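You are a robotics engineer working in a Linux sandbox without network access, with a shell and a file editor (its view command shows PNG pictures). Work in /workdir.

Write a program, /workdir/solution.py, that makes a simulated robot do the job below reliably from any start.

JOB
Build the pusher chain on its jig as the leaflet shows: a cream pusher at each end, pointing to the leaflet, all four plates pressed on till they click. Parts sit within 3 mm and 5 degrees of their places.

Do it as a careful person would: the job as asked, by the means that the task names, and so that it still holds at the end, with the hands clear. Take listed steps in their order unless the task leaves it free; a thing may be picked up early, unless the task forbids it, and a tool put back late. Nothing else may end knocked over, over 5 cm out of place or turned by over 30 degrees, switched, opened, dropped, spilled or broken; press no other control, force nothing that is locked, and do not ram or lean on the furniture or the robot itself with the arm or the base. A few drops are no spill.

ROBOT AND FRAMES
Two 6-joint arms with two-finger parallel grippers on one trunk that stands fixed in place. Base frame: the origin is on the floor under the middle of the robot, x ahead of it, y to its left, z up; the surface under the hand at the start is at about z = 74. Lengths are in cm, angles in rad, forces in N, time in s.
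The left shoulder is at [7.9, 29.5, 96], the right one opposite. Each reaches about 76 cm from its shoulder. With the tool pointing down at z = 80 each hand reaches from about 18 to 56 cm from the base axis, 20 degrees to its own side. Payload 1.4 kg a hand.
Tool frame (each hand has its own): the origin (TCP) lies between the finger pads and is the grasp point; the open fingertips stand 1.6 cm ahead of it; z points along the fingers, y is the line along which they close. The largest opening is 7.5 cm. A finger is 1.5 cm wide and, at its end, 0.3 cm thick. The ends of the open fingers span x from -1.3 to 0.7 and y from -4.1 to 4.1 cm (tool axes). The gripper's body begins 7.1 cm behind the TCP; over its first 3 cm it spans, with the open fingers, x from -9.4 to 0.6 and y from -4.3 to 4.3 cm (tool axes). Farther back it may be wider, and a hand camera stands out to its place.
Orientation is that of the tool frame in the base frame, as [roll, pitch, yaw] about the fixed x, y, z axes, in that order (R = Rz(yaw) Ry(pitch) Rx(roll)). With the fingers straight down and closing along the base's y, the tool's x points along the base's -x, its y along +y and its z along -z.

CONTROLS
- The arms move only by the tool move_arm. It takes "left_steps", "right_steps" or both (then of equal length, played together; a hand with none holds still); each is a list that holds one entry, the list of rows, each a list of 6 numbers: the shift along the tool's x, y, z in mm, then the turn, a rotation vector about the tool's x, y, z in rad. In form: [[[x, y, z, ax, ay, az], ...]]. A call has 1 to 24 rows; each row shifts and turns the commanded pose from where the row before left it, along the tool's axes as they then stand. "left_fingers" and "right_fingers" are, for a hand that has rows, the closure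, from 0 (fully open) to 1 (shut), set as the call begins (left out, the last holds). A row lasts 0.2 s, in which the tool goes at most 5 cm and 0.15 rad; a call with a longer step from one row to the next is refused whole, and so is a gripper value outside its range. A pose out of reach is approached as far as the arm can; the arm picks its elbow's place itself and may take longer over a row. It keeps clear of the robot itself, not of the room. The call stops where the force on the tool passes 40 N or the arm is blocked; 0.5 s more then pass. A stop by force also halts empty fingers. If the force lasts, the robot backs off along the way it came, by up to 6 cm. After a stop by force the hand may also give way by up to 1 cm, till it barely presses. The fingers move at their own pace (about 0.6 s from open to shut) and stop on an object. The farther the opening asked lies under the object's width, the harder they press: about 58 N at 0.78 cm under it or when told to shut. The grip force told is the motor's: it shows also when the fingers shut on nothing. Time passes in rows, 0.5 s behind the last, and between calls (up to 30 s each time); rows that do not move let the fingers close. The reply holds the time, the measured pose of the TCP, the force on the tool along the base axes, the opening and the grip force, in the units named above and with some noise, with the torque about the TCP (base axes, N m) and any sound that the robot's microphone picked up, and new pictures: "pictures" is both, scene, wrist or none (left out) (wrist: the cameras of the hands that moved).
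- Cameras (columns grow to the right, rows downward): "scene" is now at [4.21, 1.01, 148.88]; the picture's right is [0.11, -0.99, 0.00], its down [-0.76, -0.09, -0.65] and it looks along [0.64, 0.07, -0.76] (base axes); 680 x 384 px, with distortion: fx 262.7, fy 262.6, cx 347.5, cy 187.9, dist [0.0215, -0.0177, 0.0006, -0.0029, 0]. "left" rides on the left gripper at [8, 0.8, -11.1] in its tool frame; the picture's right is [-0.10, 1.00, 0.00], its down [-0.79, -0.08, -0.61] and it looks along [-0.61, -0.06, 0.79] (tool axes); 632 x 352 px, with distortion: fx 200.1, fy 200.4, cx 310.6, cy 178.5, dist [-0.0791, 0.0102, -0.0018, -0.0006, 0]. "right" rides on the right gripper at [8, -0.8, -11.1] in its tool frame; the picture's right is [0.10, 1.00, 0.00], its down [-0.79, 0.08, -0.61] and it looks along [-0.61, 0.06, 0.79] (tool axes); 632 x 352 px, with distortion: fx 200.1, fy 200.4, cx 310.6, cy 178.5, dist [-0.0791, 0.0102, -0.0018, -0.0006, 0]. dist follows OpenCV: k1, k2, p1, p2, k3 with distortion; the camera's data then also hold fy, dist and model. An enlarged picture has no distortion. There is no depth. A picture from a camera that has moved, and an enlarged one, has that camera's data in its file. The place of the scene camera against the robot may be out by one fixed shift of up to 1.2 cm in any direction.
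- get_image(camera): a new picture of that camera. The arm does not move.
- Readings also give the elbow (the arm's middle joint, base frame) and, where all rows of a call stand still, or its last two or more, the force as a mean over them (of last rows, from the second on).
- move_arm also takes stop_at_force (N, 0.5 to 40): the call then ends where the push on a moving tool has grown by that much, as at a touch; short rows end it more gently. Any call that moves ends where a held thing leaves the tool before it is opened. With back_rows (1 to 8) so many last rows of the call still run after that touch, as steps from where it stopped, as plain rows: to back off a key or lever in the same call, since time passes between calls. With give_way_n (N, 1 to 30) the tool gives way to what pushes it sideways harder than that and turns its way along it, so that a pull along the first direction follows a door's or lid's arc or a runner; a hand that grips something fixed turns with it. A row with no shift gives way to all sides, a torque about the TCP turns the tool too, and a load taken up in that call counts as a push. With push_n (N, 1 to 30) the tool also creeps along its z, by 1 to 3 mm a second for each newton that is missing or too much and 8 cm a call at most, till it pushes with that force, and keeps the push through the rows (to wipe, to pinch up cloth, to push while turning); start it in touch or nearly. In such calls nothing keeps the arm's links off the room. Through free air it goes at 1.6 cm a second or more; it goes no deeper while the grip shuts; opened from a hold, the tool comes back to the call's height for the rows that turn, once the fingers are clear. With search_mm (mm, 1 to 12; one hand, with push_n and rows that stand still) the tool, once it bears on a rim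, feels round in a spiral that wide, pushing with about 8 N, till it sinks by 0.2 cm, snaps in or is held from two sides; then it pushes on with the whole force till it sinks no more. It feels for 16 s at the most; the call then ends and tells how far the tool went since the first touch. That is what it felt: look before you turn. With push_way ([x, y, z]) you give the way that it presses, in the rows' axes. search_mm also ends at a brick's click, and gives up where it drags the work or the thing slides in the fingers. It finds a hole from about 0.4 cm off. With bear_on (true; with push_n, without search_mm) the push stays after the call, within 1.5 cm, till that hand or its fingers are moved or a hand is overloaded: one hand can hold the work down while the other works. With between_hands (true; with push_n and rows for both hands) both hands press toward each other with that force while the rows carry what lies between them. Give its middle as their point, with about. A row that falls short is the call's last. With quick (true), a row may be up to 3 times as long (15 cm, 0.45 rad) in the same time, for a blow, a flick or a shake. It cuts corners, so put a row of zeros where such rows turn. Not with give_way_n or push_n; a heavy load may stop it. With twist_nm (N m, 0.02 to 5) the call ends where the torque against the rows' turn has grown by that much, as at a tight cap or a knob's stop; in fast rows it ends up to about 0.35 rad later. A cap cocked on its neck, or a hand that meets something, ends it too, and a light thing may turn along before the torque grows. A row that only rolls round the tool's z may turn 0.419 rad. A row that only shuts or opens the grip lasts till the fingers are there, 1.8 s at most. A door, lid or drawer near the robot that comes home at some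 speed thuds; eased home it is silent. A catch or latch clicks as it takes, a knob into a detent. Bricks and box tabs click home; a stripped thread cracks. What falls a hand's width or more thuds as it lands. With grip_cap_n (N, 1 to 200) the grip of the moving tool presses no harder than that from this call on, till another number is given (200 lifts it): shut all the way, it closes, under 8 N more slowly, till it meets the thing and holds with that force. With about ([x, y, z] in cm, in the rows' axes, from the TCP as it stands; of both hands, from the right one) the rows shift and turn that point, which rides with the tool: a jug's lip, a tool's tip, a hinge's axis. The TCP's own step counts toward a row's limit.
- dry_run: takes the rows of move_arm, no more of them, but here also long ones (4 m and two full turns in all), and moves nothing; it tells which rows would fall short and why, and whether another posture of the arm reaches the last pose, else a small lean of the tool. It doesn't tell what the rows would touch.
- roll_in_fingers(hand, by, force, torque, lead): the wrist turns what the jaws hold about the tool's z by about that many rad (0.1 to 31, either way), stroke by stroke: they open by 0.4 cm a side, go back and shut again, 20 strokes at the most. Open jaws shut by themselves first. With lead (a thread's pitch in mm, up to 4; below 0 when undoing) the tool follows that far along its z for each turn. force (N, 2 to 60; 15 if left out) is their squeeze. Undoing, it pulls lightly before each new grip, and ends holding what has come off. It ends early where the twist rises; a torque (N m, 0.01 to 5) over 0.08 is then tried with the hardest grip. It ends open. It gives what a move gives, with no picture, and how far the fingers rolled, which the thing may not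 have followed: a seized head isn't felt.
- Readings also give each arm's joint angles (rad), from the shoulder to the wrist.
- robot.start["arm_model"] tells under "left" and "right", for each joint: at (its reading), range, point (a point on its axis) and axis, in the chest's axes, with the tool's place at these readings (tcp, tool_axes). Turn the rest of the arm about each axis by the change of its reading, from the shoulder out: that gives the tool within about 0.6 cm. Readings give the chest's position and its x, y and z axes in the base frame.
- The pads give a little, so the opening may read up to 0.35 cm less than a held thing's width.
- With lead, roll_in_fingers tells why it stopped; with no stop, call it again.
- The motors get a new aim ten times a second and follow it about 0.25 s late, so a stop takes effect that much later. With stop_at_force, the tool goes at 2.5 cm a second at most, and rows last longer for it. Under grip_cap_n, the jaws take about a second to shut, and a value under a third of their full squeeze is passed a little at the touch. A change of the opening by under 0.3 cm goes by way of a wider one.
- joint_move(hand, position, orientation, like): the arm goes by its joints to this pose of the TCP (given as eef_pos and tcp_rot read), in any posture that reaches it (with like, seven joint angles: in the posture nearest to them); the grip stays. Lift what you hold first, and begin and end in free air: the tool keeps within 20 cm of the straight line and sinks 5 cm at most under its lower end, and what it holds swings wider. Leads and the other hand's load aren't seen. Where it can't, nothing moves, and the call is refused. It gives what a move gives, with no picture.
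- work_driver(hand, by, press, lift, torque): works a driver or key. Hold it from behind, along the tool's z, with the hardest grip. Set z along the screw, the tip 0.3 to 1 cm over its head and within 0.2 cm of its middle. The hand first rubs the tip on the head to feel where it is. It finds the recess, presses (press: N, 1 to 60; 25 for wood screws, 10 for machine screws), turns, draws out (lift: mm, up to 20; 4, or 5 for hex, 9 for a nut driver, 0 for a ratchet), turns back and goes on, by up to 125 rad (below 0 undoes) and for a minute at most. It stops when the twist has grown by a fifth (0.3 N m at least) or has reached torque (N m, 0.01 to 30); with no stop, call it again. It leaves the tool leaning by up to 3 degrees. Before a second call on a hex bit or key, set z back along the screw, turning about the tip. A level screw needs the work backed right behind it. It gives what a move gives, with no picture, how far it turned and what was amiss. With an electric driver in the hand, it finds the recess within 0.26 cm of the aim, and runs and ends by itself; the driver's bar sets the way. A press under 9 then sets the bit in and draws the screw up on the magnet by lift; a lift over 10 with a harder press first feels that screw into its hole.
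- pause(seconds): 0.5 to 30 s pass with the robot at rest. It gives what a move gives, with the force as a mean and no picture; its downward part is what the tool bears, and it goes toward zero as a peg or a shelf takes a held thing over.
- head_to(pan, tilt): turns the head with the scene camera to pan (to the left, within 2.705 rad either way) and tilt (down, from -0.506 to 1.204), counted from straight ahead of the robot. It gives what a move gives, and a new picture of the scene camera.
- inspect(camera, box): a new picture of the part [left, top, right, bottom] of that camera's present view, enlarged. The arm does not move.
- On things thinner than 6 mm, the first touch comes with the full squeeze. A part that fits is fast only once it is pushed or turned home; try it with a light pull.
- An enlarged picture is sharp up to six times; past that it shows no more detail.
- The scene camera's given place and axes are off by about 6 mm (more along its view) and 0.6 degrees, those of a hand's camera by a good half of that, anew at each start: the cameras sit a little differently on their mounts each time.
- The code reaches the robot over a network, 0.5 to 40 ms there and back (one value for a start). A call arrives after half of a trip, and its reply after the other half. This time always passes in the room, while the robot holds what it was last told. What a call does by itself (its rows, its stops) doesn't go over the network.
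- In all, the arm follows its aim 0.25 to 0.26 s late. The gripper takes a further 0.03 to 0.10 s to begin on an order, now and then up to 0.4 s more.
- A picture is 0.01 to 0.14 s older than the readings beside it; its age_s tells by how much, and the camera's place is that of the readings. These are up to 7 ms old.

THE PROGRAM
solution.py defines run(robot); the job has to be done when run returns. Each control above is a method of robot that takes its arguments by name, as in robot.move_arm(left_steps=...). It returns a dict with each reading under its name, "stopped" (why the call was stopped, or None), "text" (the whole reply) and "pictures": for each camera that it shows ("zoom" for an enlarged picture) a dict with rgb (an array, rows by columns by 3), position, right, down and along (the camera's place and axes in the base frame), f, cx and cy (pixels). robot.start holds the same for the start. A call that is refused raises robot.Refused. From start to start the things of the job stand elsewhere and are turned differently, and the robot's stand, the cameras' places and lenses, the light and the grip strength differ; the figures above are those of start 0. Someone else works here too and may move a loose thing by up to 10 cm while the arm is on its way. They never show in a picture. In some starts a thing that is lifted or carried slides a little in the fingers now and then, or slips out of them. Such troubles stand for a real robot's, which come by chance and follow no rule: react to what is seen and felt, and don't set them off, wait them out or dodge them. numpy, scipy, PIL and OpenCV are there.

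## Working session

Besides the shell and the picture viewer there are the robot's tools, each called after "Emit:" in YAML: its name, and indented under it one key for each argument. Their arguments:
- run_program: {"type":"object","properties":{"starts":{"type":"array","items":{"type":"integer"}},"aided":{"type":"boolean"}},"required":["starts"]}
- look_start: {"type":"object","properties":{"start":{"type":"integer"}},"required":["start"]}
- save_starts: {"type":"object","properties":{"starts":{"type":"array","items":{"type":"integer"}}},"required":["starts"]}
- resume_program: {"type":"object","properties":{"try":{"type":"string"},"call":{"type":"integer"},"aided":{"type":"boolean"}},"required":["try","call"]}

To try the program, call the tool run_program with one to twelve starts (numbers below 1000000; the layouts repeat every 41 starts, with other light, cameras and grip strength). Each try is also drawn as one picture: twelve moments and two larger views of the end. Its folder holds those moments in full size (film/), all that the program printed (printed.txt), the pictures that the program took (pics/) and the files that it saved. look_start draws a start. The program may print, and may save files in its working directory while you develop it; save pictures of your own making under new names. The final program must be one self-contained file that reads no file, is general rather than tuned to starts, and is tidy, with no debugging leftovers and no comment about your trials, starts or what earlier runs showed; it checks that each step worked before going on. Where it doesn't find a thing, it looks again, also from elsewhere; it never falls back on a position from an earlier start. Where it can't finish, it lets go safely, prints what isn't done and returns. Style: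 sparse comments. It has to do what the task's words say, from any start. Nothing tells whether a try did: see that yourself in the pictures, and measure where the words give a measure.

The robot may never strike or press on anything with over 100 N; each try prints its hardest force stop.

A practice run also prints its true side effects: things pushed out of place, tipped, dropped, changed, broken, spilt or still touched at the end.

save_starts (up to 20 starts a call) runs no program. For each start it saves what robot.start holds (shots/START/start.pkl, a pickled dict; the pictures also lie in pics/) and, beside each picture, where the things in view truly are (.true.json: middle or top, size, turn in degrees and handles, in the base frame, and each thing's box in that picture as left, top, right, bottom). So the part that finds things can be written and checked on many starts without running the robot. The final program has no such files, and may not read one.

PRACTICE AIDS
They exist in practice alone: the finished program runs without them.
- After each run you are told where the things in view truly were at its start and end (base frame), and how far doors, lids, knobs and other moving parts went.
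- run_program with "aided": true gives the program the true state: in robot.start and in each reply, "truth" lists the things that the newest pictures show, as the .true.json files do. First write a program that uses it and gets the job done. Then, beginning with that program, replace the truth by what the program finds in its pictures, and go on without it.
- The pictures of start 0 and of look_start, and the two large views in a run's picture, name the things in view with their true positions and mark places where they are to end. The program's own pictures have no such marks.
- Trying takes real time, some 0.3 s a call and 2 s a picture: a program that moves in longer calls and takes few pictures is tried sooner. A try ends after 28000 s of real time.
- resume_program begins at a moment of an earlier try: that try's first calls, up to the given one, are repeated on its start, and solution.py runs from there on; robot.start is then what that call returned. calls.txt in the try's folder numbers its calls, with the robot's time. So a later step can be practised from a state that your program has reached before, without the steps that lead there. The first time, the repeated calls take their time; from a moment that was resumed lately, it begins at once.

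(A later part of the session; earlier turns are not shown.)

```bash
cd /workdir; cat src/j_scene.py src/k_bench.py
```

```text
# ---------------------------------------------------------------- the bench as the scene camera sees it

SWEEP_HEIGHT = TABLE + 0.5
LEAST_SCORE = {PUSHER: 0.6, INNER: 0.4, PIN: 0.48, PLAIN: 0.58}
MIDRIFF = [(x, y, PLATE) for x in np.linspace(-1.1, 1.1, 12) for y in np.linspace(-0.5, 0.5, 5)]
FACES = {PIN: np.array(MIDRIFF), PLAIN: np.array(MIDRIFF), INNER: np.add(MIDRIFF, (0, 0, INNER_TOP - PLATE)),
         PUSHER: np.array([(x, y, BAR_TOP) for x in (-0.25, 0.25) for y in (1, 1.4, 3, 3.7, 4.4, 5.1, 5.8)])}
FLANKS = {kind: np.array([(x, y, z) for x in (-HALF, HALF) for z in np.linspace(0.2, top, 8)])
          for kind, y, top in ((PIN, 0.39, 2.0), (INNER, 0.77, 1.6))}


class Part:
    def __init__(self, kind, X, cov=None, score=0.0, eye=None):
        self.kind, self.shape, self.X, self.cov, self.score, self.eye = kind, SHAPES[kind], X, cov, score, eye
        self.seat, self.twin, self.failures, self.checked = None, None, 0, False

    @property
    def middle(self):
        return apply(self.X, MIDDLE[self.kind])

    @property
    def lying(self):
        return self.kind in ON_ITS_SIDE and tipped(self.X)

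    def overlaps(self, other):
        """Whether the two would fill much the same room."""
        points = apply(inv(other.X) @ self.X, surface_points(self.kind))
        above = np.clip(points[:, 2], 0.05, 0.25)
        return (other.shape.gap(np.c_[points[:, :2], above]) < 0.45).mean() > 0.55


def echoes(kind, X, eye, known):
    """Whether a part at X would be one of the known ones over again, at another distance from the eye."""
    ray = (eye - X[:3, 3]) / (eye[2] - X[2, 3])
    return any(p.kind == kind and Part(kind, shifted(X, ray * (p.X[2, 3] - X[2, 3]))).overlaps(p) for p in known)


def things(parts):
    return [(p.shape, p.X) for p in parts]


def lacking(kind, parts):
    return sum(p.kind == kind for p in parts) < COUNT[kind]


def rough_jig(view):
    box, cell = (15, 85, -50, 50), 0.4
    stances = [pose(R=rz(yaw * DEG)) for yaw in range(-120, -59, 3)]
    guesses = sweep(view, direction_maps(view, box, TABLE, cell), box, TABLE, cell, FIXTURE, stances, 3)
    return max((fit(FIXTURE, X, [view], spread(0.8, 0.8, 0.8, 2)) for _, X in guesses), key=lambda f: f.score)


def table_maps(view, jig):
    """Where the table top is, and the heights of the table with the leaflet that leans on it."""
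    step = 5
    x, y = np.meshgrid(*(CORNER[i] + np.arange(0, CELLS[i], step) * CELL for i in (0, 1)), indexing="ij")
    points = np.stack([x, y, np.full(x.shape, TABLE)], -1)
    colour = view.sample(view.project(points.reshape(-1, 3)).reshape(*x.shape, 2))
    hue = colour / (colour.sum(2, keepdims=True) + 1)
    across, behind, _ = np.moveaxis(apply(inv(jig), points), -1, 0)
    usual = np.median(hue[(np.abs(across) > 24) & (np.abs(across) < 40) & (np.abs(behind + 7) < 10)], axis=0)
    foreign = np.linalg.norm(hue - usual, axis=2) > 0.55 * np.linalg.norm(usual - 1 / 3)
    foreign &= ~((np.abs(across - 1.8) < 20) & (behind > RACK[2] - 1) & (behind < 8.5))
    large = cv2.morphologyEx(foreign.astype(np.uint8), cv2.MORPH_OPEN, np.ones((9, 15)))
    run = (large * (behind > 4) * (np.abs(across) < 48)).cumsum(0) * step * CELL
    heights = cv2.dilate(TABLE + np.where(run > 0, 2.5 + 1.9 * run, 0).clip(max=28), np.ones((1, 5)))
    return (np.kron(a, np.ones((step, step))) for a in (1.0 - large, heights))


def rest(kind, X, eye, terrain):
    """Slides a pose along the line of sight until the part lies on the terrain."""
    ray = (eye - X[:3, 3]) / (eye[2] - X[2, 3])
    heights = np.arange(-0.7, 5, 0.1)
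    poses = np.array([shifted(X, ray * h) for h in heights])
    return poses[np.argmax(terrain.depth(poses, surface_points(kind), -0.2) < 0.05)]


def face_share(view, kind, X, others=()):
    """How much of a part's upper side has the right kind of colour, and an even one if it is flat."""
    face = FLANKS[kind] if tipped(X) and kind in FLANKS else FACES[kind]
    points = apply(X, face)
    points = points[view.shows(points, [(SHAPES[kind], raised(X, -0.1)), *others])]
    if len(points) < len(face) / 5:
        return 0.7
    colour = view.sample(view.project(points)[None])[0]
    light = colour.sum(1) + 1
    hue = colour / light[:, None]
    right = hue[:, 2] > np.maximum(hue[:, 0] + 0.09, hue[:, 1] + 0.07) if kind == INNER else np.linalg.norm(hue - 1 / 3, axis=1) < 0.085
    return (right & (tipped(X) | (np.abs(np.log(light / np.median(light))) < 0.25))).mean()


def likeness(view, kind, found, others, lenience):
    """A fit's score; short of a clear match, less for a wrong face and for long edges that match without the ends."""
    if lenience > 0.5 and min(found.score, found.ends) > 0.8:
        return found.score
    face = face_share(view, kind, found.X, others) + lenience * (0.35 if kind == PLAIN else 1)
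    return found.score * min(face, 1) * min(found.ends + (0.3 if tipped(found.X) else 0.6), 1)


def mirrored(X, eye):
    """The other lean of a plate that looks the same from the eye."""
    top = apply(X, (0, 0, PLATE))
    ray = unit(eye - top)
    R = (np.eye(3) - 2 * np.outer(ray, ray)) @ X[:3, :3] * (1, 1, -1)
    return pose(top - R[:, 2] * PLATE, R)


def hanging(kind, X, terrain):
    """The gap under the higher half of a leaning part."""
    points = apply(X, surface_points(kind))
    upper = points[(points - apply(X, MIDDLE[kind]))[:, :2] @ X[:2, 2] <= 0]
    return max((upper[:, 2] - terrain.under(upper, 0.3)).min(), 0)


def candidates(view, maps, box, kind, lying, berths, terrain, table, others):
    """Places in the box where a part of this kind fits the picture; the berths are tried in any case."""
    eye, shape, lean = view.X[:3, 3], SHAPES[kind], 7 if kind in (PLAIN, PUSHER) else 2.5 if lying else 1.5
    guesses = [X for X in berths if box[0] < X[0, 3] < box[1] and box[2] < X[1, 3] < box[3] and face_share(view, kind, X) > 0.45]
    for stances in stances_of(kind, lying):
        likely = (X for worth, X in sweep(view, maps, box, SWEEP_HEIGHT, 0.2, shape, stances, 60)
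                  if worth > 0.27 and table[tuple(Terrain.cells(X[:3, 3]))] and face_share(view, kind, X) > 0.45)
        guesses += itertools.islice(likely, 7)
    for X in guesses:
        found = fit(shape, rest(kind, X, eye, terrain), [view], spread(0.25, 0.3, lean, 4), () if lying else others)
        if found.share > 0.5 and tipped(found.X) == lying and (lying or unit(eye - found.X[:3, 3]) @ found.X[:3, 2] > 0.25):
            score = likeness(view, kind, found, others, 0.3) * min(found.share + 0.2, 1)
            part = Part(kind, rest(kind, found.X, eye, terrain), spread(0.6, 0.4, max(lean, 2), 4), score, eye)
            part.dbg = found.score, found.ends, face_share(view, kind, found.X, others), found.share  #DBG
            if kind == PLAIN and tilt_of(mirrored(found.X, eye)) < 65 * DEG:
                part.twin = rest(kind, mirrored(found.X, eye), eye, terrain)
            yield part


def best_of(found, parts):
    """The parts, with as many of the best that were found as are missing and have room."""
    parts = list(parts)
    hidden = sum(p.kind == INNER and p.seat is not None for p in parts) == COUNT[INNER]
    for part in sorted(found, key=lambda p: -p.score):
        room = not any(part.overlaps(p) for p in parts if not (hidden and p.kind == PIN))
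        if part.score > LEAST_SCORE[part.kind] and lacking(part.kind, parts) and room and not echoes(part.kind, part.X, part.eye, parts):
            parts.append(part)
    return parts


def recognise(bench, tiles, known):
    """Adds the best matches in the (view, box) tiles to the known parts; those that led to mishaps rank lower."""
    parts, terrain = known, Terrain(bench.ground.heights, things(p for p in known if p.seat))
    maps = [direction_maps(view, box, SWEEP_HEIGHT, 0.2) for view, box in tiles]
    for kind in filter(lambda kind: lacking(kind, known), COUNT):
        others = [(FIXTURE, bench.jig)] + things(p for p in parts if p.kind == PUSHER and kind in (INNER, PIN))
        mishaps, found = [m for m in bench.mishaps if m.kind == kind], []
        for lying in (False, True):
            if lying and not (kind in ON_ITS_SIDE and (mishaps or lacking(kind, best_of(found, parts)))):
                break
            berths = bench.berths(kind) if mishaps and not lying else []
            for (view, box), m in zip(tiles, maps):
                for part in candidates(view, m, box, kind, lying, berths, terrain, bench.table.heights, others):
                    part.failures = sum(part.overlaps(m) for m in mishaps)
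                    part.score *= 0.9 ** part.failures
                    found.append(part)
        parts = best_of(found, parts)
        FOUND[kind] = found  #DBG
        print("  ", kind, np.round([p.score for p in parts if p.kind == kind], 2), "next", round(max([p.score for p in found if not any(p.overlaps(q) for q in parts)], default=0), 2), end="")  #DBG
    print()  #DBG
    for part in parts:
        if part.twin is not None and part not in known:
            under = Terrain(terrain.heights, things(p for p in parts if p is not part))
            if hanging(PLAIN, part.X, under) > hanging(PLAIN, part.twin, under) + 0.2:
                part.X, part.twin = part.twin, part.X
    return parts
FOUND = {}  #DBG


# ---------------------------------------------------------------- what is known of the bench

SEEN_TILT = 0.56 * DEG


class Bench:
    """The jig, the table and the parts. The jig is the anchor: both arms are calibrated against it."""

    def __init__(self, robot):
        self.robot, self.parts, self.mishaps, self.rise, self.searches = robot, [], [], 0.0, 0
        self.arms = [Arm(robot, side) for side in SIDES]
        self.jig, self.ground, self.uncalibrated = None, Terrain(np.full(CELLS, TABLE)), list(self.arms)
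        self.focus, self.trouble, self.surveyed = None, None, None

    def prepare(self):
        """Finds the jig and calibrates the arms, as far as that has not been done."""
        if self.jig is None:
            self.find_jig()
        if self.uncalibrated:
            self.survey()
        while self.uncalibrated:
            self.calibrate(self.uncalibrated[0])
            self.uncalibrated.pop(0)

    def terrain(self, without=None):
        return Terrain(self.ground.heights, things(p for p in self.parts if p is not without))

    def others(self, without=None):
        return [(FIXTURE, self.jig)] + things(p for p in self.parts if p is not without)

    def loose(self):
        return [p for p in self.parts if not p.seat]

    def spare_clicks(self):
        """How many clicks have been heard beyond those of the plates that are known to be home."""
        return sum(arm.clicks for arm in self.arms) - sum(p.kind in (PLAIN, PUSHER) for p in self.parts if p.seat)

    def neighbours(self, part):
        return [p for p in self.loose() if p is not part and np.linalg.norm(p.middle - part.middle) < 7.5]

    def open_seats(self, stage):
        return [seat for seat in stage if not any(p.seat is seat for p in self.parts)]

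    def stage(self):
        return next(filter(self.open_seats, STAGES), None)

    def berths(self, kind):
        """Where on the chain a part of this kind would come to lie, if it fell onto the pins or into a pocket."""
        seat = self.stage()[0]
        places = POCKETS if kind == PIN else np.arange(POCKETS[0], FIXED_PIN, PITCH)
        taken = [p.seat.x for p in self.parts if p.seat and p.kind == kind]
        return [self.jig @ pose((x, 0, seat.release)) for x in places
                if seat.kind == kind and all(abs(x - other) > 1.5 * PITCH for other in taken)]

    def park(self, but=None):
        for arm in self.arms:
            if arm is not but and not arm.parked:
                s = -SIDES[arm.side]
                arm.travel(pose([13.5, 50 * s, 96], tool(70 * DEG * s, -15 * DEG)), self.terrain())
                arm.parked = True

    def scene(self, box=None):
        """The scene camera's whole view, or its view of a box on the table."""
        if box is None:
            picture = self.robot.get_image(camera="scene")["pictures"]["scene"]
        else:
            uv = self.whole.project([(x, y, TABLE + 1) for x in box[:2] for y in box[2:]]).clip(0, self.whole.size)
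            picture = self.robot.inspect(camera="scene", box=[int(v) for v in (*uv.min(0), *uv.max(0))])["pictures"]["zoom"]
        view = View(picture)
        view.X = raised(view.X, self.rise)
        return view

    def find_jig(self):
        self.park()
        for pan, tilt in ((0, 1.05), (0, 0.9), (0.3, 1.0), (-0.3, 1.0)):
            self.whole = View(self.robot.head_to(pan=pan, tilt=tilt)["pictures"]["scene"])
            rough = rough_jig(self.whole)
            x, y = rough.X[:2, 3]
            found = best_fit(3, 0.7, FIXTURE, rough.X, [self.scene((x - 21, x + 9, y - 23, y + 19))], spread(0.4, 0.6, 0.6, 0.6))
            if found.score > 0.5:
                self.jig, self.rise = pose([*found.X[:2, 3], TABLE], rz(yaw_of(found.X))), TABLE - found.X[2, 3]
                self.whole.X = raised(self.whole.X, self.rise)
                table, heights = table_maps(self.whole, self.jig)
                self.table, self.ground = Terrain(table), Terrain(heights, [(FIXTURE, self.jig)])
                self.ground.stamp(TRUNK, np.eye(4))
                return
        raise Setback("the jig is nowhere to be seen")

    def survey(self):
        """Finds all loose parts anew with the scene camera, and with a hand's camera where there has been trouble."""
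        place, self.trouble = self.trouble, None
        tiles = [] if place is None else [self.tile(arm, place, 8) for arm in self.hover(place, 3)]
        self.park()
        x, y = self.jig[:2, 3]
        boxes = [(x + a, x + b, y + c, y + d) for a, b in ((-27, -4), (-11, 12)) for c, d in ((-30, 2), (-6, 26))]
        boxes += [(x + a, x + b, y + c, y + d) for a, b in ((-27, 2), (-5, 26)) for c, d in ((-61, -23), (19, 57))]
        boxes += [(x + 5, x + 26, y - 30, y + 26)]
        tiles += [(self.scene(box), box) for box in boxes]
        seated = [p for p in self.parts if p.seat]
        self.parts = recognise(self, tiles, seated)
        for part in self.parts[len(seated):]:
            part.cov = part.cov + spread(0.012 * distance(part.X, self.jig), 0, 0, 0)
        report_parts(self)  #DBG

    def hover(self, place, count=1):
        """Brings a hand's camera to as many poses from which it sees the place, and yields that arm at each."""
        arm = self.arms[int(place[1] < 0)]
        for station in self.stations(arm, place[None], count):
            self.park(but=arm)
            arm.travel(station, self.terrain(), opening=OPEN)
            yield arm

    @staticmethod
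    def tile(arm, place, half):
        return arm.look(place, 1.9 * half), (place[0] - half, place[0] + half, place[1] - half, place[1] + half)

    def search(self, kind):
        """Looks over the table with the hands' cameras until no part of this kind is missing."""
        self.searches += 1
        places = [self.jig[:3, 3] + (x, y, 0) for x in (-20, -6, 8, 22) for y in range(-48, 49, 16)]
        for place in sorted(places, key=lambda p: np.linalg.norm(p - self.jig[:3, 3] + (8, 0, 0))):
            for arm in self.hover(place) if lacking(kind, self.parts) else ():
                self.parts = recognise(self, [self.tile(arm, place, 10.5)], self.parts)

    def stations(self, arm, targets, count):
        """Poses from which the hand's camera sees the targets, each as unlike the others as can be."""
        terrain, s, poses = self.terrain(), -SIDES[arm.side], []
        for target in targets[RNG.integers(len(targets), size=1500)]:
            R = tool(s * RNG.uniform(-110, 110) * DEG, RNG.uniform(-30, 20) * DEG, RNG.uniform(-10, 10) * DEG)
            sight = R @ arm.cal.mount[:3, 2] + RNG.uniform(-0.25, 0.25, 3)
            height = RNG.uniform(10, 15) + (R @ arm.cal.mount[:3, 3])[2]
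            poses.append(pose(target + sight * height / min(sight[2], -0.5) - R @ arm.cal.mount[:3, 3], R))
        poses = np.array(poses)
        poses = poses[(reach_cost(arm, poses) < 0.6) & (poses[:, 0, 3] > 27) & (terrain.depth(poses, np.r_[BULK, finger_points(OPEN)], 3.0) < -4)]
        if not len(poses):
            return poses
        q = arm.cal.rough_joints(poses) * (2, 2, 2, 2, 2, 1)
        chosen = [np.argmin(np.linalg.norm(q - q.mean(0), axis=1))]
        while len(chosen) < count:
            chosen.append(np.argmax(np.linalg.norm(q[:, None] - q[chosen], axis=2).min(1)))
        return poses[chosen]

    def calibrate(self, arm):
        self.park(but=arm)
        terrain, s = self.terrain(), -SIDES[arm.side]
        for opening, y in ((2.2, 32), (OPEN, 32), (2.2, 40)):
            arm.travel(pose([self.jig[0, 3] - 15, y * s, 90], tool(0)), terrain, opening=opening)
            view = arm.look(apply(arm.T, (0, 0, -0.5)), 4 + opening / 2.5)
            view.X, view.blockers = arm.cal.lens(), []
            arm.cal.learn(own_fingers(round(arm.gap, 2)), np.eye(4), view, arm.cal.lens, UP * TIP, spread(0.02, 0.04, 0.6, 0.6), 0.55)
        seen, learnt = moved(self.jig, np.r_[0, 0, 0, 0, SEEN_TILT, 0]), 0
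        for station in self.stations(arm, apply(self.jig, [(-8 * s, -3, 1), (0, -3, 1)]), 14):
            try:
                arm.travel(station, terrain)
            except Setback:
                continue
            learnt += arm.cal.learn(FIXTURE, seen, arm.look(), arm.camera, seen[:3, 3], VIEW_NOISE, 0.4, things(self.parts))
            arm.goal = arm.T
            if learnt == 8:
                break
        if learnt < 4:
            raise Setback(f"the {arm.side} hand's camera does not make out the jig")

    def locate(self, arm, part):
        """Refines a loose part's pose with the hand's camera, and tells whether it is there."""
        view = arm.look(part.middle, 7 if part.kind == PUSHER or part.cov[0, 0] > 0.1 else 5.5)
        others = [(shape, raised(X, -0.25)) for shape, X in self.others(part)]
        guesses = [(X, part.cov) for X in (part.X, part.twin) if X is not None]
        guesses += [(X, spread(0.25, 0.25, 3, 3)) for X in self.berths(part.kind) if self.mishaps and distance(X, part.X) < 3.5]
        fits = [best_fit(3, 0.75, part.shape, X, [view], cov, others, apply(X, MIDDLE[part.kind]), rounds=3) for X, cov in guesses]
        found = max(fits, key=lambda f: likeness(view, part.kind, f, others, 0.8) * min(f.share + 0.5, 1))
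        log(f"locate {part.kind} {np.array([f.score for f in fits])} ends {found.ends:.2f} face {face_share(view, part.kind, found.X, others):.2f} share {found.share:.2f} tilt {tilt_of(found.X) / DEG:.1f} z {found.X[2, 3]:.2f} d {twist_between(part.X, found.X) * [10, 10, 10, 57, 57, 57]}", view, [(part.shape, found.X)])  #DBG
        if likeness(view, part.kind, found, others, 0.8) < LEAST_SCORE[part.kind] or found.share < 0.25:
            return part.checked and found.share < 0.45
        if echoes(part.kind, found.X, view.X[:3, 3], [p for p in self.parts if p.seat]):
            return False
        part.cov = np.linalg.inv(np.linalg.inv(part.cov) + found.info / 25) + spread(0.13, 0.13, 0.5, 0.5)
        part.X, part.twin, part.checked = found.X, None, True
        return True

    def confirm(self, arm, part):
        self.focus = part
        if not (self.locate(arm, part) or self.locate(arm, part)):
            raise Setback(f"one {part.kind} is not where it was seen")

    def check_neighbours(self, arm, part):
        for other in self.neighbours(part):
            self.locate(arm, other)
```

```bash
cd /workdir; cat src/l_plan.py src/m_work.py
```

```text
# ---------------------------------------------------------------- planning a transfer

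DETOUR = 1.5
LINK = np.array([(-HALF, 0, 0), (HALF, 0, 0)])


class Move:
    """An arm takes a part by a grasp and sets it down at the pose X, a seat or a free spot, for the sake of the part goal."""

    def __init__(self, part, cost=np.inf, arm=None, grasp=None, X=None, seat=None):
        self.part, self.cost, self.arm, self.grasp, self.X, self.seat = part, cost, arm, grasp, X, seat
        self.goal = part

    @property
    def start(self):
        return self.part.X @ self.grasp.start


def behind(x, y):
    return (x > BASE[0] - 2) & (x < BASE[1] + 2) & (y > BASE[3])


def free_spots(bench, kind, terrain, count):
    """Level places for a part on the table or the rack, with the cost of lying near the table's edge."""
    n = 8000
    poses = np.tile(bench.jig, (n, 1, 1))
    poses[:, :3, :3] = Rotation.from_rotvec(np.outer(RNG.integers(24, size=n) * 15 * DEG, UP)).as_matrix()
    poses[:, :2, 3] += np.c_[RNG.uniform(-24, 6, n), RNG.normal(0, 25, n)]
    points = surface_points(kind)[::2] @ poses[:, :3, :3].swapaxes(1, 2) + poses[:, None, :3, 3]
    high, low = terrain.under(points, 1.0).max(1), terrain.under(points, -0.5).min(1)
    poses[:, 2, 3] = low
    level = (high - low < 0.03) & (low < TABLE + 0.7) & (bench.table.under(points, -2.0).min(1) > 0)
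    chosen = np.flatnonzero(level & ~behind(*apply(inv(bench.jig), points).T[:2]).any(0))[:count]
    return poses[chosen], 0.6 * (1 - bench.table.under(points[chosen], -5.0).min(1))


def covered(part, terrain):
    points = apply(part.X, surface_points(part.kind))
    return (terrain.under(points, -0.1) > points[:, 2] + 0.5).mean()


def plan(bench, part, seats):
    """The cheapest next move of a part toward one of the seats; with no seats, to any free spot."""
    grasps, seats = (righting_grasps(part.kind), ()) if part.lying else (grasps_of(part.kind), seats)
    terrain = bench.terrain(part)
    G, width, risk, start, span, rest = (np.array([getattr(g, name) for g in grasps])
                                         for name in ("G", "width", "risk", "start", "span", "rest"))
    doubt = 20 * max(covered(part, terrain) - 0.05, 0) + part.failures
    whims = np.random.default_rng(part.failures).random((2, len(G))) * min(part.failures, 3)
    take, give, best = {}, {}, Move(part)
    for arm, whim in zip(bench.arms, whims):
        take[arm] = risk + grasp_costs(arm, part.X @ start, span, terrain) + doubt + whim
        give[arm] = np.full(len(G), np.inf)
        for seat in seats:
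            for turn in seat.turns:
                X = bench.jig @ seat.pose(seat.release, turn)
                cost = grasp_costs(arm, X @ G, width, terrain) + risk
                give[arm] = np.minimum(give[arm], cost)
                g = np.argmin(take[arm] + cost)
                if take[arm][g] + cost[g] < best.cost:
                    best = Move(part, take[arm][g] + cost[g], arm, grasps[g], X, seat)
    least = min(t.min() for t in take.values())
    if best.cost <= least + DETOUR or least == np.inf:
        return best
    spots, edge = free_spots(bench, part.kind, terrain, 400)
    edge += 0.01 * np.linalg.norm(spots[:, :2, 3] - (part.X[:2, 3] + bench.jig[:2, 3]) / 2, axis=1)

    def leg(costs, at, exact):
        """For each spot, the least cost over arms and grasps, and which arm and grasp have it."""
        table = np.full((len(at), len(bench.arms), len(G)), np.inf)
        for a, arm in enumerate(bench.arms):
            some = np.argsort(costs[arm])[:min(np.isfinite(costs[arm]).sum(), 60)]
            poses = at[:, None] @ rest[some] @ G[some]
            table[:, a, some] = costs[arm][some] + (grasp_costs(arm, poses[0], width[some], terrain) if exact else reach_cost(arm, poses))
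        table = table.reshape(len(at), -1)
        return table.min(1), table.argmin(1)

    def both(at, exact):
        first, which = leg(take, at, exact)
        second = leg({arm: give[arm] + risk for arm in give}, at, exact)[0].clip(max=30) if seats else 0
        return first + second + DETOUR, which

    bound = both(spots, False)[0] + edge if len(spots) else []
    for i in np.argsort(bound)[:40]:
        if bound[i] >= best.cost:
            break
        cost, which = both(spots[i:i + 1], True)
        a, g = divmod(which[0], len(G))
        if cost[0] + edge[i] < best.cost:
            best = Move(part, cost[0] + edge[i], bench.arms[a], grasps[g], spots[i] @ rest[g])
    return best


def best_move(bench, part, seats):
    """The part's own next move, or that of a neighbour which is better taken out of its way first."""
    best = plan(bench, part, seats)
    for other in bench.neighbours(part) if best.cost > 2 * DETOUR else ():
        without = copy.copy(bench)
        without.parts = [p for p in bench.parts if p is not other]
        then = plan(without, part, seats).cost + 1
        if then + DETOUR < best.cost:
            move = plan(bench, other, ())
            move.cost, move.goal = move.cost + then, part
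            best = min(best, move, key=lambda m: m.cost)
    return best


class Seat:
    """A place in the chain, in the jig's frame. A part coming down may first touch at entry and is let go at release."""

    def __init__(self, kind, x, z, entry, release):
        self.kind, self.x, self.z, self.entry, self.release = kind, x, z, entry, release
        self.turns = (0,) if kind == PUSHER else (0, np.pi)

    def pose(self, z=None, turn=0):
        return pose([self.x, 0, self.z if z is None else z], rz(turn))

    def misfit(self, jig, X):
        """How far a part at X lies beside this seat, and how far its highest edge lies above it."""
        D = inv(jig @ self.pose()) @ X
        ends = [apply(D @ pose(R=rz(turn)), LINK) - LINK for turn in self.turns]
        aside = min(np.linalg.norm(miss[:, :2], axis=1).max() for miss in ends)
        return aside, apply(D, lift_to(stadium(HALF, RADIUS, 2), 0))[:, 2].max()

    def takes(self, jig, X):
        """Whether a part at X is in this seat, or for a plate, on its pins and ready to be pressed."""
        aside, proud = self.misfit(jig, X)
        most = {PIN: (0.2, 0.2), INNER: (0.4, 0.55)}.get(self.kind, (0.4 - 0.3 * proud, 0.9))
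        return aside < most[0] and -0.5 < proud < most[1]


PIN_SEATS = [Seat(PIN, x, FLOOR, FRAME, FLOOR) for x in POCKETS]
INNER_SEATS = [Seat(INNER, x + PITCH, FLOOR + PLATE, FLOOR + PIN_TOP, FLOOR + PLATE) for x in POCKETS]
PLAIN_SEATS = [Seat(PLAIN, x, FLOOR + SHOULDER, FLOOR + PIN_TOP, FLOOR + 2.42) for x in POCKETS[1:3]]
PUSHER_SEATS = [Seat(PUSHER, x, FLOOR + SHOULDER, FLOOR + PIN_TOP, FLOOR + 2.42) for x in POCKETS[::3]]
STAGES = PIN_SEATS, INNER_SEATS, PLAIN_SEATS, PUSHER_SEATS


def astray(bench, part):
    """Whether a part lies on its side, on the jig, or behind it, where the growing chain would bar the hand."""
    x, y, _ = apply(inv(bench.jig) @ part.X, surface_points(part.kind)).T
    return part.lying or (((x > BASE[0] - 0.5) & (x < BASE[1] + 0.5) & (y > BASE[2] + 0.5)) | behind(x, y)).any()


# ---------------------------------------------------------------- picking and placing

class Grip:
    """A part in a hand; H is its pose in the tool's frame."""

    def __init__(self, move):
        self.arm, self.part, self.width, self.H = move.arm, move.part, move.grasp.width, inv(move.grasp.G)
        self.part.X = move.start @ self.H
        skew = (2.0 if self.part.kind == PLAIN else 1.4) * DEG
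        self.slack = np.array([0.25, 0.05, 0.2, skew, 5 * DEG, 6 * DEG if self.width < 1 else skew])
        self.asked, self.clicks = max(self.width - 1.2, 0), self.arm.clicks

    @property
    def X(self):
        return self.arm.T @ self.H

    @property
    def holds(self):
        return self.width - 0.5 < self.arm.gap < self.width + 0.3

    def tool_for(self, X):
        return X @ inv(self.H)

    @twice
    def check(self):
        self.measure(self.arm.look(apply(self.X, MIDDLE[self.part.kind]), 7))

    def measure(self, view):
        """Finds how the part sits in the fingers, where it may have slid."""
        arm, part, X = self.arm, self.part, self.X
        if not self.holds:
            raise Setback(f"the {part.kind} is no longer between the fingers")

        def worth(found):
            jump = twist_between(self.H, inv(arm.T) @ found.X, np.zeros(3)) / self.slack
            edge_on = part.kind in (PLAIN, PUSHER) and unit(view.X[:3, 3] - found.X[:3, 3]) @ found.X[:3, 2] < 0.1
            return found.score - 0.005 * jump @ jump - edge_on

        found, R = Fit(X), np.kron(np.eye(2), arm.T[:3, :3])
        for slack in (self.slack, self.slack * (2.8, 1.5, 2.8, 1.5, 2.8, 1.5)):
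            if worth(found) < 0.7:
                again = best_fit(3, 0.7, part.shape, X, [view], R * slack ** 2 @ R.T, pivot=arm.T[:3, 3], rounds=3, worth=worth)
                found = again if worth(again) > worth(found) + 0.02 else found
        log(f"in hand {found.score:.2f} share {found.share:.2f} gap {arm.gap} d {twist_between(self.H, inv(arm.T) @ found.X, np.zeros(3)) * [10, 10, 10, 57, 57, 57]}", view, [(part.shape, found.X)])  #DBG
        if found.score < 0.5:
            raise Setback(f"the {part.kind} does not sit in the fingers as it should")
        self.H = inv(arm.T) @ found.X

    def make_sure_of_room(self, X, terrain):
        if terrain.depth(self.tool_for(X), BULK, 0.5) > 0:
            raise Setback(f"the hand has no room with the {self.part.kind} as it is held")

    def carry(self, X, terrain):
        self.make_sure_of_room(X, terrain)
        self.arm.travel(self.tool_for(X), terrain, apply(self.H, surface_points(self.part.kind)))

    def lower(self, X):
        self.arm.glide(self.tool_for(raised(X, 0.5)), 0.5)
        self.arm.servo(0.15, 0.2)
        self.arm.glide(self.tool_for(raised(X, -0.3)), 0.3, 1)

    def let_go(self, X):
        arm = self.arm
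        arm.fingers(self.width + SLACK)
        arm.grip, self.part.X, self.part.cov = None, X, spread(0.25, 0.2, 3, 3)
        arm.glide(shifted(self.tool_for(X), backward(arm.goal) * 3.5), 0.7, 1)


def approach(bench, move, seats):
    """Brings a hand over a part, and plans anew from what the hand's camera sees of it and its neighbours."""
    wanted, seen = move.goal, []
    while move.cost < np.inf:
        bench.focus = move.part
        bench.park(but=move.arm)
        move.arm.travel(shifted(move.start, backward(move.start) * 4.5), bench.terrain(), opening=move.grasp.span + SLACK)
        if move.part in seen:
            return move
        seen.append(move.part)
        bench.confirm(move.arm, move.part)
        bench.check_neighbours(move.arm, move.part)
        move = best_move(bench, wanted, seats)
    bench.focus = wanted
    raise Setback(f"no hand can get at one {wanted.kind}")


def pick(bench, move):
    arm, part, back, clicks = move.arm, move.part, backward(move.start), move.arm.clicks
    arm.servo(0.15, 0.4)
    arm.glide(shifted(move.start, back * 1.8))
    arm.servo(0.1, 0.3)
    bench.confirm(arm, part)
    T = move.start
    arm.glide(shifted(T, back * 0.7), 0.5)
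    arm.servo(0.08, 0.2)
    touches = bench.terrain(part).depth(T, finger_points(move.grasp.span + SLACK), -0.1) > -0.05
    arm.glide(raised(T, -0.1 if touches else 0), 0.4)
    arm.servo(0.08, 0.08, tries=5)
    miss = arm.T[:3, 3] - T[:3, 3]
    most = 0.6 if part.failures > 1 else 0.28 if part.kind == PLAIN else 0.45
    if miss[2] > most or abs(miss @ T[:3, 1]) > max(most, 0.35) or np.linalg.norm(miss[:2]) > 0.7:
        log(f"blocked {miss * 10}")  #DBG
        raise Setback(f"the fingers do not get round the {part.kind}")
    arm.grip = grip = Grip(move)
    arm.fingers(grip.asked)
    log(f"shut gap {arm.gap} for {grip.width} touches {touches} miss {twist_between(T, arm.T) * [10, 10, 10, 57, 57, 57]} F {arm.force}")  #DBG
    if not grip.holds or arm.clicks > clicks:
        arm.fingers(move.grasp.span + SLACK)
        arm.grip = None
        raise Setback(f"the fingers have missed the {part.kind}")
    arm.glide(shifted(T, back * 2.5), 0.6, 1)
    grip.check()
    return grip


def set_down(bench, grip, X):
    grip.carry(raised(X, 2.0), bench.terrain(grip.part))
    grip.arm.servo(0.2, 0.4)
    grip.check()
    grip.make_sure_of_room(X, bench.terrain(grip.part))
    grip.lower(X)
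    grip.let_go(X)


def site_shape(bench):
    shape = Shape(0.15)
    shape.add(FIXTURE, np.eye(4))
    for part in bench.parts:
        if part.seat:
            shape.add(part.shape, part.seat.pose(), thin=3)
    return shape


def sight_jig(bench, view, jig, seat, slack, part, X):
    """The jig's pose as this arm sees it near the seat, with the part at X in the way."""
    pivot, shape = apply(jig, (seat.x, 0, FLOOR + 1)), site_shape(bench)
    others = [(part.shape, X), *things(p for p in bench.loose() if p is not part)]
    found = best_fit(3, 0.65, shape, jig, [view], slack, others, pivot)
    log(f"jig {found.score:.2f} n {found.count} d {twist_between(jig, found.X, pivot) * [10, 10, 10, 57, 57, 57]}", view, [(shape, found.X)], others)  #DBG
    if found.score < 0.35:
        raise Setback("the hand's camera does not make out the jig")
    return found.X


@twice
def sight_both(bench, grip, seat, jig, slack):
    view = grip.arm.look(apply(jig, (seat.x, 0, seat.entry)), 10)
    grip.measure(view)
    return sight_jig(bench, view, jig, seat, slack, grip.part, grip.X)


def line_up(bench, grip, seat, turn, jig):
    """Holds the part just over its seat, and returns the jig's pose as the arm sees it there."""
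    arm = grip.arm
    for height, slack in ((2.2, spread(0.25, 0.25, 0.3, 0.4)), (0.6, spread(0.08, 0.08, 0.15, 0.2))):
        arm.glide(grip.tool_for(jig @ seat.pose(seat.entry + height, turn)), 0.6)
        arm.servo(0.15, 0.2)
        jig = sight_both(bench, grip, seat, jig, slack)
        grip.make_sure_of_room(bench.jig @ seat.pose(seat.release, turn), bench.terrain(grip.part))
    arm.glide(grip.tool_for(jig @ seat.pose(seat.entry + 0.17, turn)), 0.3)
    for _ in range(3):
        arm.servo(0.15, 0.12)
        arm.trim(grip.H[:3, 3], 0.016 if seat.kind == PIN else 0.028)
        if arm.caught or grip.X[2, 3] - TABLE < seat.entry + 0.5:
            break
    return jig


def slide_down(grip, seat, turn, jig, retry):
    """Works an inner link past the shoulders of its pins, bearing on them lightly, and tells whether it is down."""
    def lower(z, wiggle=False):
        nudge = RNG.uniform(-1, 1, 6) * (0.1, 0.1, 0, 0, 0, 0.02) * wiggle
        grip.arm.glide(grip.tool_for(moved(jig @ seat.pose(z, turn), nudge)), 0.35)
        state(grip, jig, seat, turn, f"down {z - seat.z:.2f}")  #DBG
        return seat.misfit(jig, grip.X)

    for depth in np.r_[np.arange(-0.3, 0.4, 0.2), np.arange(0.5, 1.45, 0.1)]:
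        aside, proud = lower(FLOOR + SHOULDER - depth, depth > (0 if retry else 0.55))
        if aside > 0.35 or proud < 1.4:
            break
        grip.arm.trim(grip.H[:3, 3], 0.025, 5)
    if aside > 0.35 or proud > 1.65:
        return False
    if lower(seat.z - 0.1)[1] > 0.3:
        lower(seat.z - 0.6)
    return lower(seat.z - 0.1)[1] < 0.8


def insert(bench, grip, seat, X):
    """Lets the part go into its seat; returns the jig's pose as the arm sees it."""
    arm, jig, turn = grip.arm, bench.jig, 0 if (inv(bench.jig) @ X)[0, 0] > 0 else np.pi
    grip.carry(jig @ seat.pose(seat.entry + 2.2, turn), bench.terrain(grip.part))
    for retry in range(4):
        jig = line_up(bench, grip, seat, turn, jig)
        state(grip, jig, seat, turn, "over")  #DBG
        if slide_down(grip, seat, turn, jig, retry) if seat.kind == INNER else arm.caught or seat.misfit(jig, grip.X)[0] < 0.1:
            grip.let_go(jig @ seat.pose(seat.release, turn))
            return jig
    raise Setback(f"the {seat.kind} does not go into its place")


@twice
def examine(bench, arm, part, seat, jig):
    """Finds a part that has been let go at its seat; returns how well it matches, and the jig's pose as the arm sees it."""
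    view = arm.look(apply(jig, (seat.x, 0, seat.entry)), 9)
    jig = sight_jig(bench, view, jig, seat, spread(0.1, 0.1, 0.15, 0.2), part, part.X)
    others, slack = [(site_shape(bench), raised(jig, -0.15))], spread(0.15, 0.2, {PIN: 4, INNER: 0.7}.get(part.kind, 2), 2)
    found = best_fit(3, 0.75, part.shape, part.X, [view], slack, others, part.middle, rounds=3)
    D = inv(jig @ seat.pose()) @ found.X  #DBG
    log(f"examine {found.score:.2f} {D[:3, 3] * 10} rot {rotvec(D[:3, :3] @ rz(0 if D[0, 0] > 0 else np.pi)) / DEG}", view, [(part.shape, found.X)], others)  #DBG
    if found.score < 0.35:
        raise Setback(f"the {part.kind} is not where it was let go")
    part.X = found.X
    return found.score, jig


def pressing_pose(bench, arm, part, seat):
    """The shut fingertips' pose on top of a plate, in the jig's frame."""
    top, terrain = BAR_TOP if part.kind == PUSHER else PLATE, bench.terrain(part)
    ways = list(itertools.product(np.arange(4) * 90 * DEG, PITCHES))
    local = seat.pose(seat.release) @ np.array([hold((0, 0, top), closing, pitch, top) for closing, pitch in ways])
    poses = bench.jig @ local
    cost = reach_cost(arm, poses) + [(pitch / 0.5) ** 2 for _, pitch in ways]
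    cost[(terrain.depth(poses, BULK, 1.0) > -0.7) | (terrain.depth(poses, finger_points(0.0), 0.2) > -0.1)] = np.inf
    if cost.min() == np.inf:
        raise Setback(f"the fingertips cannot get at the {part.kind}")
    log(f"press {np.array(ways[np.argmin(cost)]) / DEG}")  #DBG
    return local[np.argmin(cost)]


def press(bench, arm, part, seat, jig):
    """Presses a plate with the shut fingertips, ever harder, until it has clicked; False if it is not on its pins."""
    local, clicks = pressing_pose(bench, arm, part, seat), arm.clicks
    arm.travel(raised(jig @ local, 2.5), bench.terrain(), opening=0)
    arm.servo(0.2, 0.3)
    score, jig = examine(bench, arm, part, seat, jig)
    if score > 0.7 and not seat.takes(jig, part.X):
        return False
    T = jig @ local
    arm.glide(raised(T, 0.4), 0.5)
    arm.servo(0.08, 0.15)
    arm.glide(raised(T, -0.4), 0.3, 1)
    lead = arm.lead
    for force in range(4, 25, 4):
        if T[2, 3] - arm.T[2, 3] > 0.6 + 0.02 * force:
            break
        arm.bear_down(4)
        log(f"   force {force} off {jig[:3, :3].T @ (arm.T[:3, 3] - T[:3, 3]) * 10} F {arm.force} clicks {arm.clicks}")  #DBG
        if arm.clicks > clicks and force >= 8:
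            break
    arm.lead = lead
    arm.glide(raised(T, 0.5), 0.3)
    arm.glide(raised(T, 3.5), 1.0, 1)
    if not bench.spare_clicks():
        raise Setback(f"the {part.kind} has not clicked")
    return True


def seat_part(bench, arm, part, seat, X):
    """Puts a part in its seat, unless it lies there already, and makes sure that it is home."""
    home, plate, clicks = False, part.kind in (PLAIN, PUSHER), arm.clicks
    try:
        jig = insert(bench, arm.grip, seat, X) if arm.grip else bench.jig
        if plate:
            home = arm.clicks > clicks or press(bench, arm, part, seat, jig)
        else:
            jig = examine(bench, arm, part, seat, jig)[1]
            home = seat.takes(jig, part.X)
    finally:
        if home or (plate and arm.clicks > clicks):
            part.seat, part.X = seat, bench.jig @ seat.pose()
        if not part.seat: log("NOT SEATED")  #DBG
    part.failures += not part.seat
```

```bash
cd /workdir; cat src/n_job.py; cat xlib.py; cat e12.py e12a.py keys.py
```

```text
# ---------------------------------------------------------------- the job

MOST_STEPS, MOST_SETBACKS, MOST_SEARCHES = 70, 14, 2


def choose(bench, seats):
    """The next move and the seats that it leads to. Whatever lies on or behind the jig goes first."""
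    kind = seats[0].kind
    strays = [p for p in bench.loose() if astray(bench, p)]
    if len(strays) == 1 and strays[0].kind == kind:
        options = [(strays, seats)]
    else:
        options = [([p for p in strays if p.failures < 4], ())]
    for parts, goal in options + [([p for p in bench.loose() if p.kind == kind], seats)]:
        move = min((best_move(bench, p, goal) for p in parts), key=lambda m: m.cost, default=None)
        if move and move.cost < np.inf:
            return move, goal
    for part in bench.loose():
        for arm in bench.hover(part.middle) if part.kind == kind and not part.checked else ():
            bench.confirm(arm, part)
            bench.check_neighbours(arm, part)
            return choose(bench, seats)
    if lacking(kind, bench.parts) and bench.searches < MOST_SEARCHES:
        bench.search(kind)
        if not lacking(kind, bench.parts):
            return choose(bench, seats)
    raise Setback(f"no {kind} is to be found within reach")


def step(bench, seats):
    move = approach(bench, *choose(bench, seats))
    part = move.part
    log(f"== {part.kind} {part.X[:2, 3]} {move.arm.side} w{move.grasp.width}/{move.grasp.span} pitch {np.arccos(min(1, -move.start[2, 2])) / DEG:.0f} to {move.seat.x if move.seat else move.X[:3, 3]} cost {move.cost:.1f}")  #DBG
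    for seat in seats:
        if seat.kind == part.kind and seat.takes(bench.jig, part.X) and (part.failures < 2 or bench.spare_clicks()):
            return seat_part(bench, move.arm, part, seat, part.X)
    grip = pick(bench, move)
    if move.seat:
        seat_part(bench, move.arm, part, move.seat, move.X)
    else:
        if part.lying:
            bench.surveyed, bench.trouble = None, move.X[:3, 3]
        set_down(bench, grip, move.X)


def free_hands(bench):
    """Puts back whatever a hand still holds, and lifts the hands off the work."""
    for arm in bench.arms:
        grip, arm.grip = arm.grip, None
        if grip:
            if arm.gap > grip.asked + 0.15 and not grip.part.seat:
                with contextlib.suppress(Setback):
                    grip.carry(raised(grip.part.X, 2.0), bench.terrain(grip.part))
                    grip.lower(grip.part.X)
            arm.fingers(max(arm.gap + 0.3, grip.width) + SLACK)
        if not arm.parked:
            with contextlib.suppress(Setback):
                arm.glide(raised(arm.goal, 4), 0.8)


def note_mishap(bench):
    """Remembers the part that gave trouble, and where to look for it."""
    bench.mishaps.append(copy.copy(bench.focus))
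    place = next((arm.grip.X[:3, 3] for arm in bench.arms if arm.grip and not arm.grip.holds), bench.focus.middle)
    bench.trouble = np.r_[place[:2], bench.terrain().under(place, 1.0)]


def build(bench):
    setbacks = 0
    for _ in range(MOST_STEPS):
        stage, bench.focus = bench.stage(), None
        if stage is None or setbacks > MOST_SETBACKS:
            return
        try:
            if bench.surveyed is not stage:
                free_hands(bench)
                bench.prepare()
                bench.survey()
                bench.surveyed = stage
            step(bench, bench.open_seats(stage))
        except Setback as setback:
            print("Setback:", setback)
            setbacks, bench.surveyed = setbacks + 1, None
            if bench.focus:
                note_mishap(bench)


def run(robot):
    bench = Bench(robot)
    try:
        build(bench)
    finally:
        for _ in range(3):
            with contextlib.suppress(Setback):
                free_hands(bench)
                bench.park()
    missing = [f"{seat.kind} {stage.index(seat) + 1}" for stage in STAGES for seat in bench.open_seats(stage)]
    print("Not done: " + ", ".join(missing) if missing else "The chain is built, and all four plates have clicked.")
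import os
LOGN=[0];TRUTH={}
def draw(view,items,others=()):
    im=view.rgb[:,:,::-1].copy()
    for shape,X in items:
        rows=shape.visible(apply(inv(X),view.X[:3,3]));P=apply(X,rows[:,:3]);P=P[view.shows(P,others)]
        for u in view.project(P): cv2.circle(im,tuple(np.rint(u*8).astype(int)),6,(0,0,255),-1,cv2.LINE_AA,3)
    return im
def log(msg,view=None,items=(),others=()):
    if view is not None:
        LOGN[0]+=1;msg=f'[{LOGN[0]}] '+msg;cv2.imwrite(f'v{LOGN[0]:03d}.jpg',draw(view,items,others))
    open('log.txt','a').write(msg+'\n')
def print(*a,**k):
    log(' '.join(str(x) for x in a))
def report_parts(b):
    for p in b.parts:
        if not p.seat: log(f'  part {p.kind} {p.X[:3,3]} tilt {tilt_of(p.X)/DEG:.0f} score {p.score:.2f}')
np.set_printoptions(precision=2)
def state(grip,jig,seat,turn,tag):
    D=inv(jig@seat.pose(None,0))@grip.X@pose(R=rz(turn));a=grip.arm
    log(f'  {tag}: at {D[:3,3]*10} rot {rotvec(D[:3,:3])/DEG} F {a.force} gap {a.gap}')
_run=run
def run(robot):
    try:_run(robot)
    except Exception:
        import traceback;log('CRASH '+traceback.format_exc());raise
MOST_SETBACKS,MOST_STEPS=22,90
DROP=dict(kinds={},lay={},rng=None,n=0,k=0)
def lose(grip,phase):
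    a=grip.arm;DROP['n']+=1;X=grip.X
    a.fingers(grip.asked)
    log(f'DROP {DROP["n"]} {grip.part.kind} {phase} at {X[:3,3]}');DROP['note']=grip.part.kind
    raise Setback('the held thing left the tool')
def maybe_drop(grip,phase,path=None):
    kind=grip.part.kind
    if getattr(grip,'fate',None) is None:
        grip.fate='no'
        if DROP['kinds'].get(kind,0)>0 and not grip.part.lying and not (DROP.get('last')==kind and DROP['rng'].random()<.5):
            grip.fate=DROP['rng'].choice(['carry','h1','h2'],p=[.35,.5,.15])
    if grip.fate!=phase:return
    a=grip.arm;DROP['kinds'][kind]-=1;DROP['last']=kind
    if path is not None:
        k=int(DROP['rng'].uniform(.35,.95)*len(path));a.lead=a.drag*DEAD_BAND
        try:a.follow(path[:max(k-2,1)]);a.follow(path[max(k-2,1):k+1],0,grip.width+.5)
        except Setback:pass
        a.goal=a.T
    else:
        try:a.fingers(grip.width+.5)
        except Setback:pass
    lose(grip,phase)
_carry=Grip.carry
def carry(self,X,terrain):
    if getattr(self,'fate',None) in (None,'carry') and self.arm.grip is self:
        maybe_drop(self,'carry',self.arm.route(self.tool_for(X),terrain,apply(self.H,surface_points(self.part.kind))))
    _carry(self,X,terrain)
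Grip.carry=carry
_sight=sight_both
def sight_both(bench,grip,seat,jig,slack):
    out=_sight(bench,grip,seat,jig,slack);maybe_drop(grip,'h1' if slack[0,0]>.03 else 'h2');return out
_grasps,_spots,_step=grasps_of,free_spots,step
def laying(kind):
    out=[];point,depth,width={PIN:((0,0,1.3),.65,4.38),INNER:((0,0,1.2),.55,5.4)}[kind]
    for closing,(first,last) in itertools.product((90*DEG,-90*DEG),((30,-45),(22.5,-45),(-45,30),(-37.5,30))):
        G=hold(point,closing,first*DEG,depth);rest=pose(R=tool(closing,last*DEG)@G[:3,:3].T)
        low=min(apply(rest,surface_points(kind))[:,2].min(),apply(rest@G,finger_points(width))[:,2].min()-.2)
        out.append(Grasp(G,width,0,rest=shifted(rest,-np.r_[apply(rest,MIDDLE[kind])[:2],low])))
    return out
def step(bench,seats):
    global grasps_of,free_spots
    kind=seats[0].kind;todo=DROP['lay'].get(kind);rng=DROP['rng']
    if not todo or any(astray(bench,p) for p in bench.loose()) or lacking(kind,bench.parts) or (DROP.get('laid')==len(seats) and len(seats)>len(todo)): return _step(bench,seats)
    DROP['laid']=len(seats);where=todo[0]
    def spots(bench,kind,terrain,count):
        lo,hi={'jig':((-13,-3),(17,3)),'rack':((-13,-17),(17,-5)),'table':((20,-18),(32,3))}[where];P=[]
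        r=np.random.default_rng(DROP['n']+DROP['s']*10);x,y=r.uniform(lo,hi)
        if where=='table' and kind==PIN:x=3-x
        for _ in range(60):
            X=bench.jig@pose((x+r.normal()*1.5,y+r.normal()*.7,0),rz(r.uniform(0,6.3)));X[2,3]=terrain.under(X[:3,3],3.0)+.3;P.append(X)
        return np.array(P),r.uniform(0,1.5,60)
    grasps_of,free_spots=(lambda k:laying(k) if k==kind else _grasps(k)),spots
    try:
        move=min((plan(bench,p,()) for p in bench.loose() if p.kind==kind),key=lambda m:m.cost)
        if move.cost<np.inf:
            bench.focus=move.part;bench.park(but=move.arm)
            move.arm.travel(shifted(move.start,backward(move.start)*4.5),bench.terrain(),opening=move.grasp.span+SLACK);bench.confirm(move.arm,move.part)
    finally: grasps_of,free_spots=_grasps,_spots
    if move.cost==np.inf:
        log('LAY impossible');return _step(bench,seats)
    grip=pick(bench,move);grip.fate='no';todo.pop(0)
    grip.carry(raised(move.X,.5),bench.terrain(grip.part))
    try:grip.arm.fingers(grip.width+.8)
    except Setback:pass
    grip.arm.glide(raised(grip.arm.goal,2.5));lose(grip,'lay_'+where)
def pack(v): return dict(pic=v.pic,X=v.X,gap=getattr(v,'gap',None),B=v.blockers[0][1] if v.blockers else None)
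_survey=Bench.survey
def survey(self):
    _survey(self)
    if DROP.get('note') or DROP['n']:
        r=self.robot.get_image(camera='scene');kind=DROP.pop('note',None)
        log('TRUTH '+' '.join(f"{t['centre']} tilt {t.get('tilt')} yaw {t.get('yaw')};" for t in r.get('truth',[]) if t['name']==(kind or self.stage()[0].kind)))
        if kind:
            x,y=self.jig[:2,3];v=self.scene((x-20,x+9,y-22,y+18));log('after drop',v,things(p for p in self.loose() if p.kind==kind))
            pickle.dump(dict(truth=r.get('truth'),kind=kind,jig=self.jig,rise=self.rise,tiles=[(t.pic,b) for t,b in TILES[-1]],views=[pack(t) for t,b in TILES[-1]],
            seated=[(p.kind,p.seat.x) for p in self.parts if p.seat],parts=[(p.kind,p.X) for p in self.parts],heights=self.ground.heights.astype(np.float16),table=self.table.heights>0),open(f'drop{DROP["n"]}.pkl','wb'))
Bench.survey=survey
TILES=[];_rec=recognise
def recognise(bench,tiles,known):
    TILES[:]=[tiles];return _rec(bench,tiles,known)
_vinit=View.__init__
def vinit(self,picture,X=None):
    _vinit(self,picture,X);self.pic=picture
View.__init__=vinit
_look=Arm.look
def look(self,*a):
    v=_look(self,*a);v.gap=round(self.gap,1);return v
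Arm.look=look
_run2=run
def run(robot):
    s=min(KEYS,key=lambda s:np.abs(np.subtract(KEYS[s],robot.start['left_eef_pos'])).sum())
    DROP['s']=s+SEED;DROP['rng']=np.random.default_rng(s+SEED);DROP['kinds']={k:v for k,v in PLAN[s].items() if isinstance(v,int)};DROP['lay']={k:v.split() for k,v in PLAN[s].items() if isinstance(v,str)};_run2(robot)
SEED=0
PLAN={0:{PIN:'table jig',INNER:'jig'},1:{PIN:'jig table',INNER:'table'},4:{PIN:'rack jig',INNER:'rack'},6:{PIN:'jig jig',INNER:'jig'},
2:{PIN:'table',INNER:'table jig'},3:{PIN:'jig',INNER:'jig rack'},5:{PIN:'rack',INNER:'rack jig'},7:{PIN:'jig',INNER:'jig table'},
8:{PLAIN:4,PUSHER:2},10:{PLAIN:4,PUSHER:2},15:{PLAIN:4},16:{PLAIN:3,PUSHER:3}}
KEYS={0: [32.7, 22.5, 100.1], 1: [31.0, 24.5, 96.9], 2: [31.4, 34.6, 99.4], 3: [30.5, 24.7, 97.0], 4: [29.6, 15.2, 97.0], 5: [26.1, 29.3, 96.9], 6: [31.7, 23.5, 97.0], 7: [30.2, 14.2, 99.2], 8: [31.4, 24.0, 96.9], 9: [30.9, 31.6, 101.9], 10: [33.9, 29.4, 97.0], 11: [28.7, 26.8, 96.9], 12: [29.4, 26.5, 102.1], 13: [29.3, 26.6, 97.0], 14: [34.2, 19.6, 97.0], 15: [30.5, 13.3, 97.0], 16: [33.3, 27.7, 100.6], 17: [27.8, 28.2, 96.9], 18: [30.8, 13.1, 97.0], 19: [29.9, 14.6, 97.0]}
```

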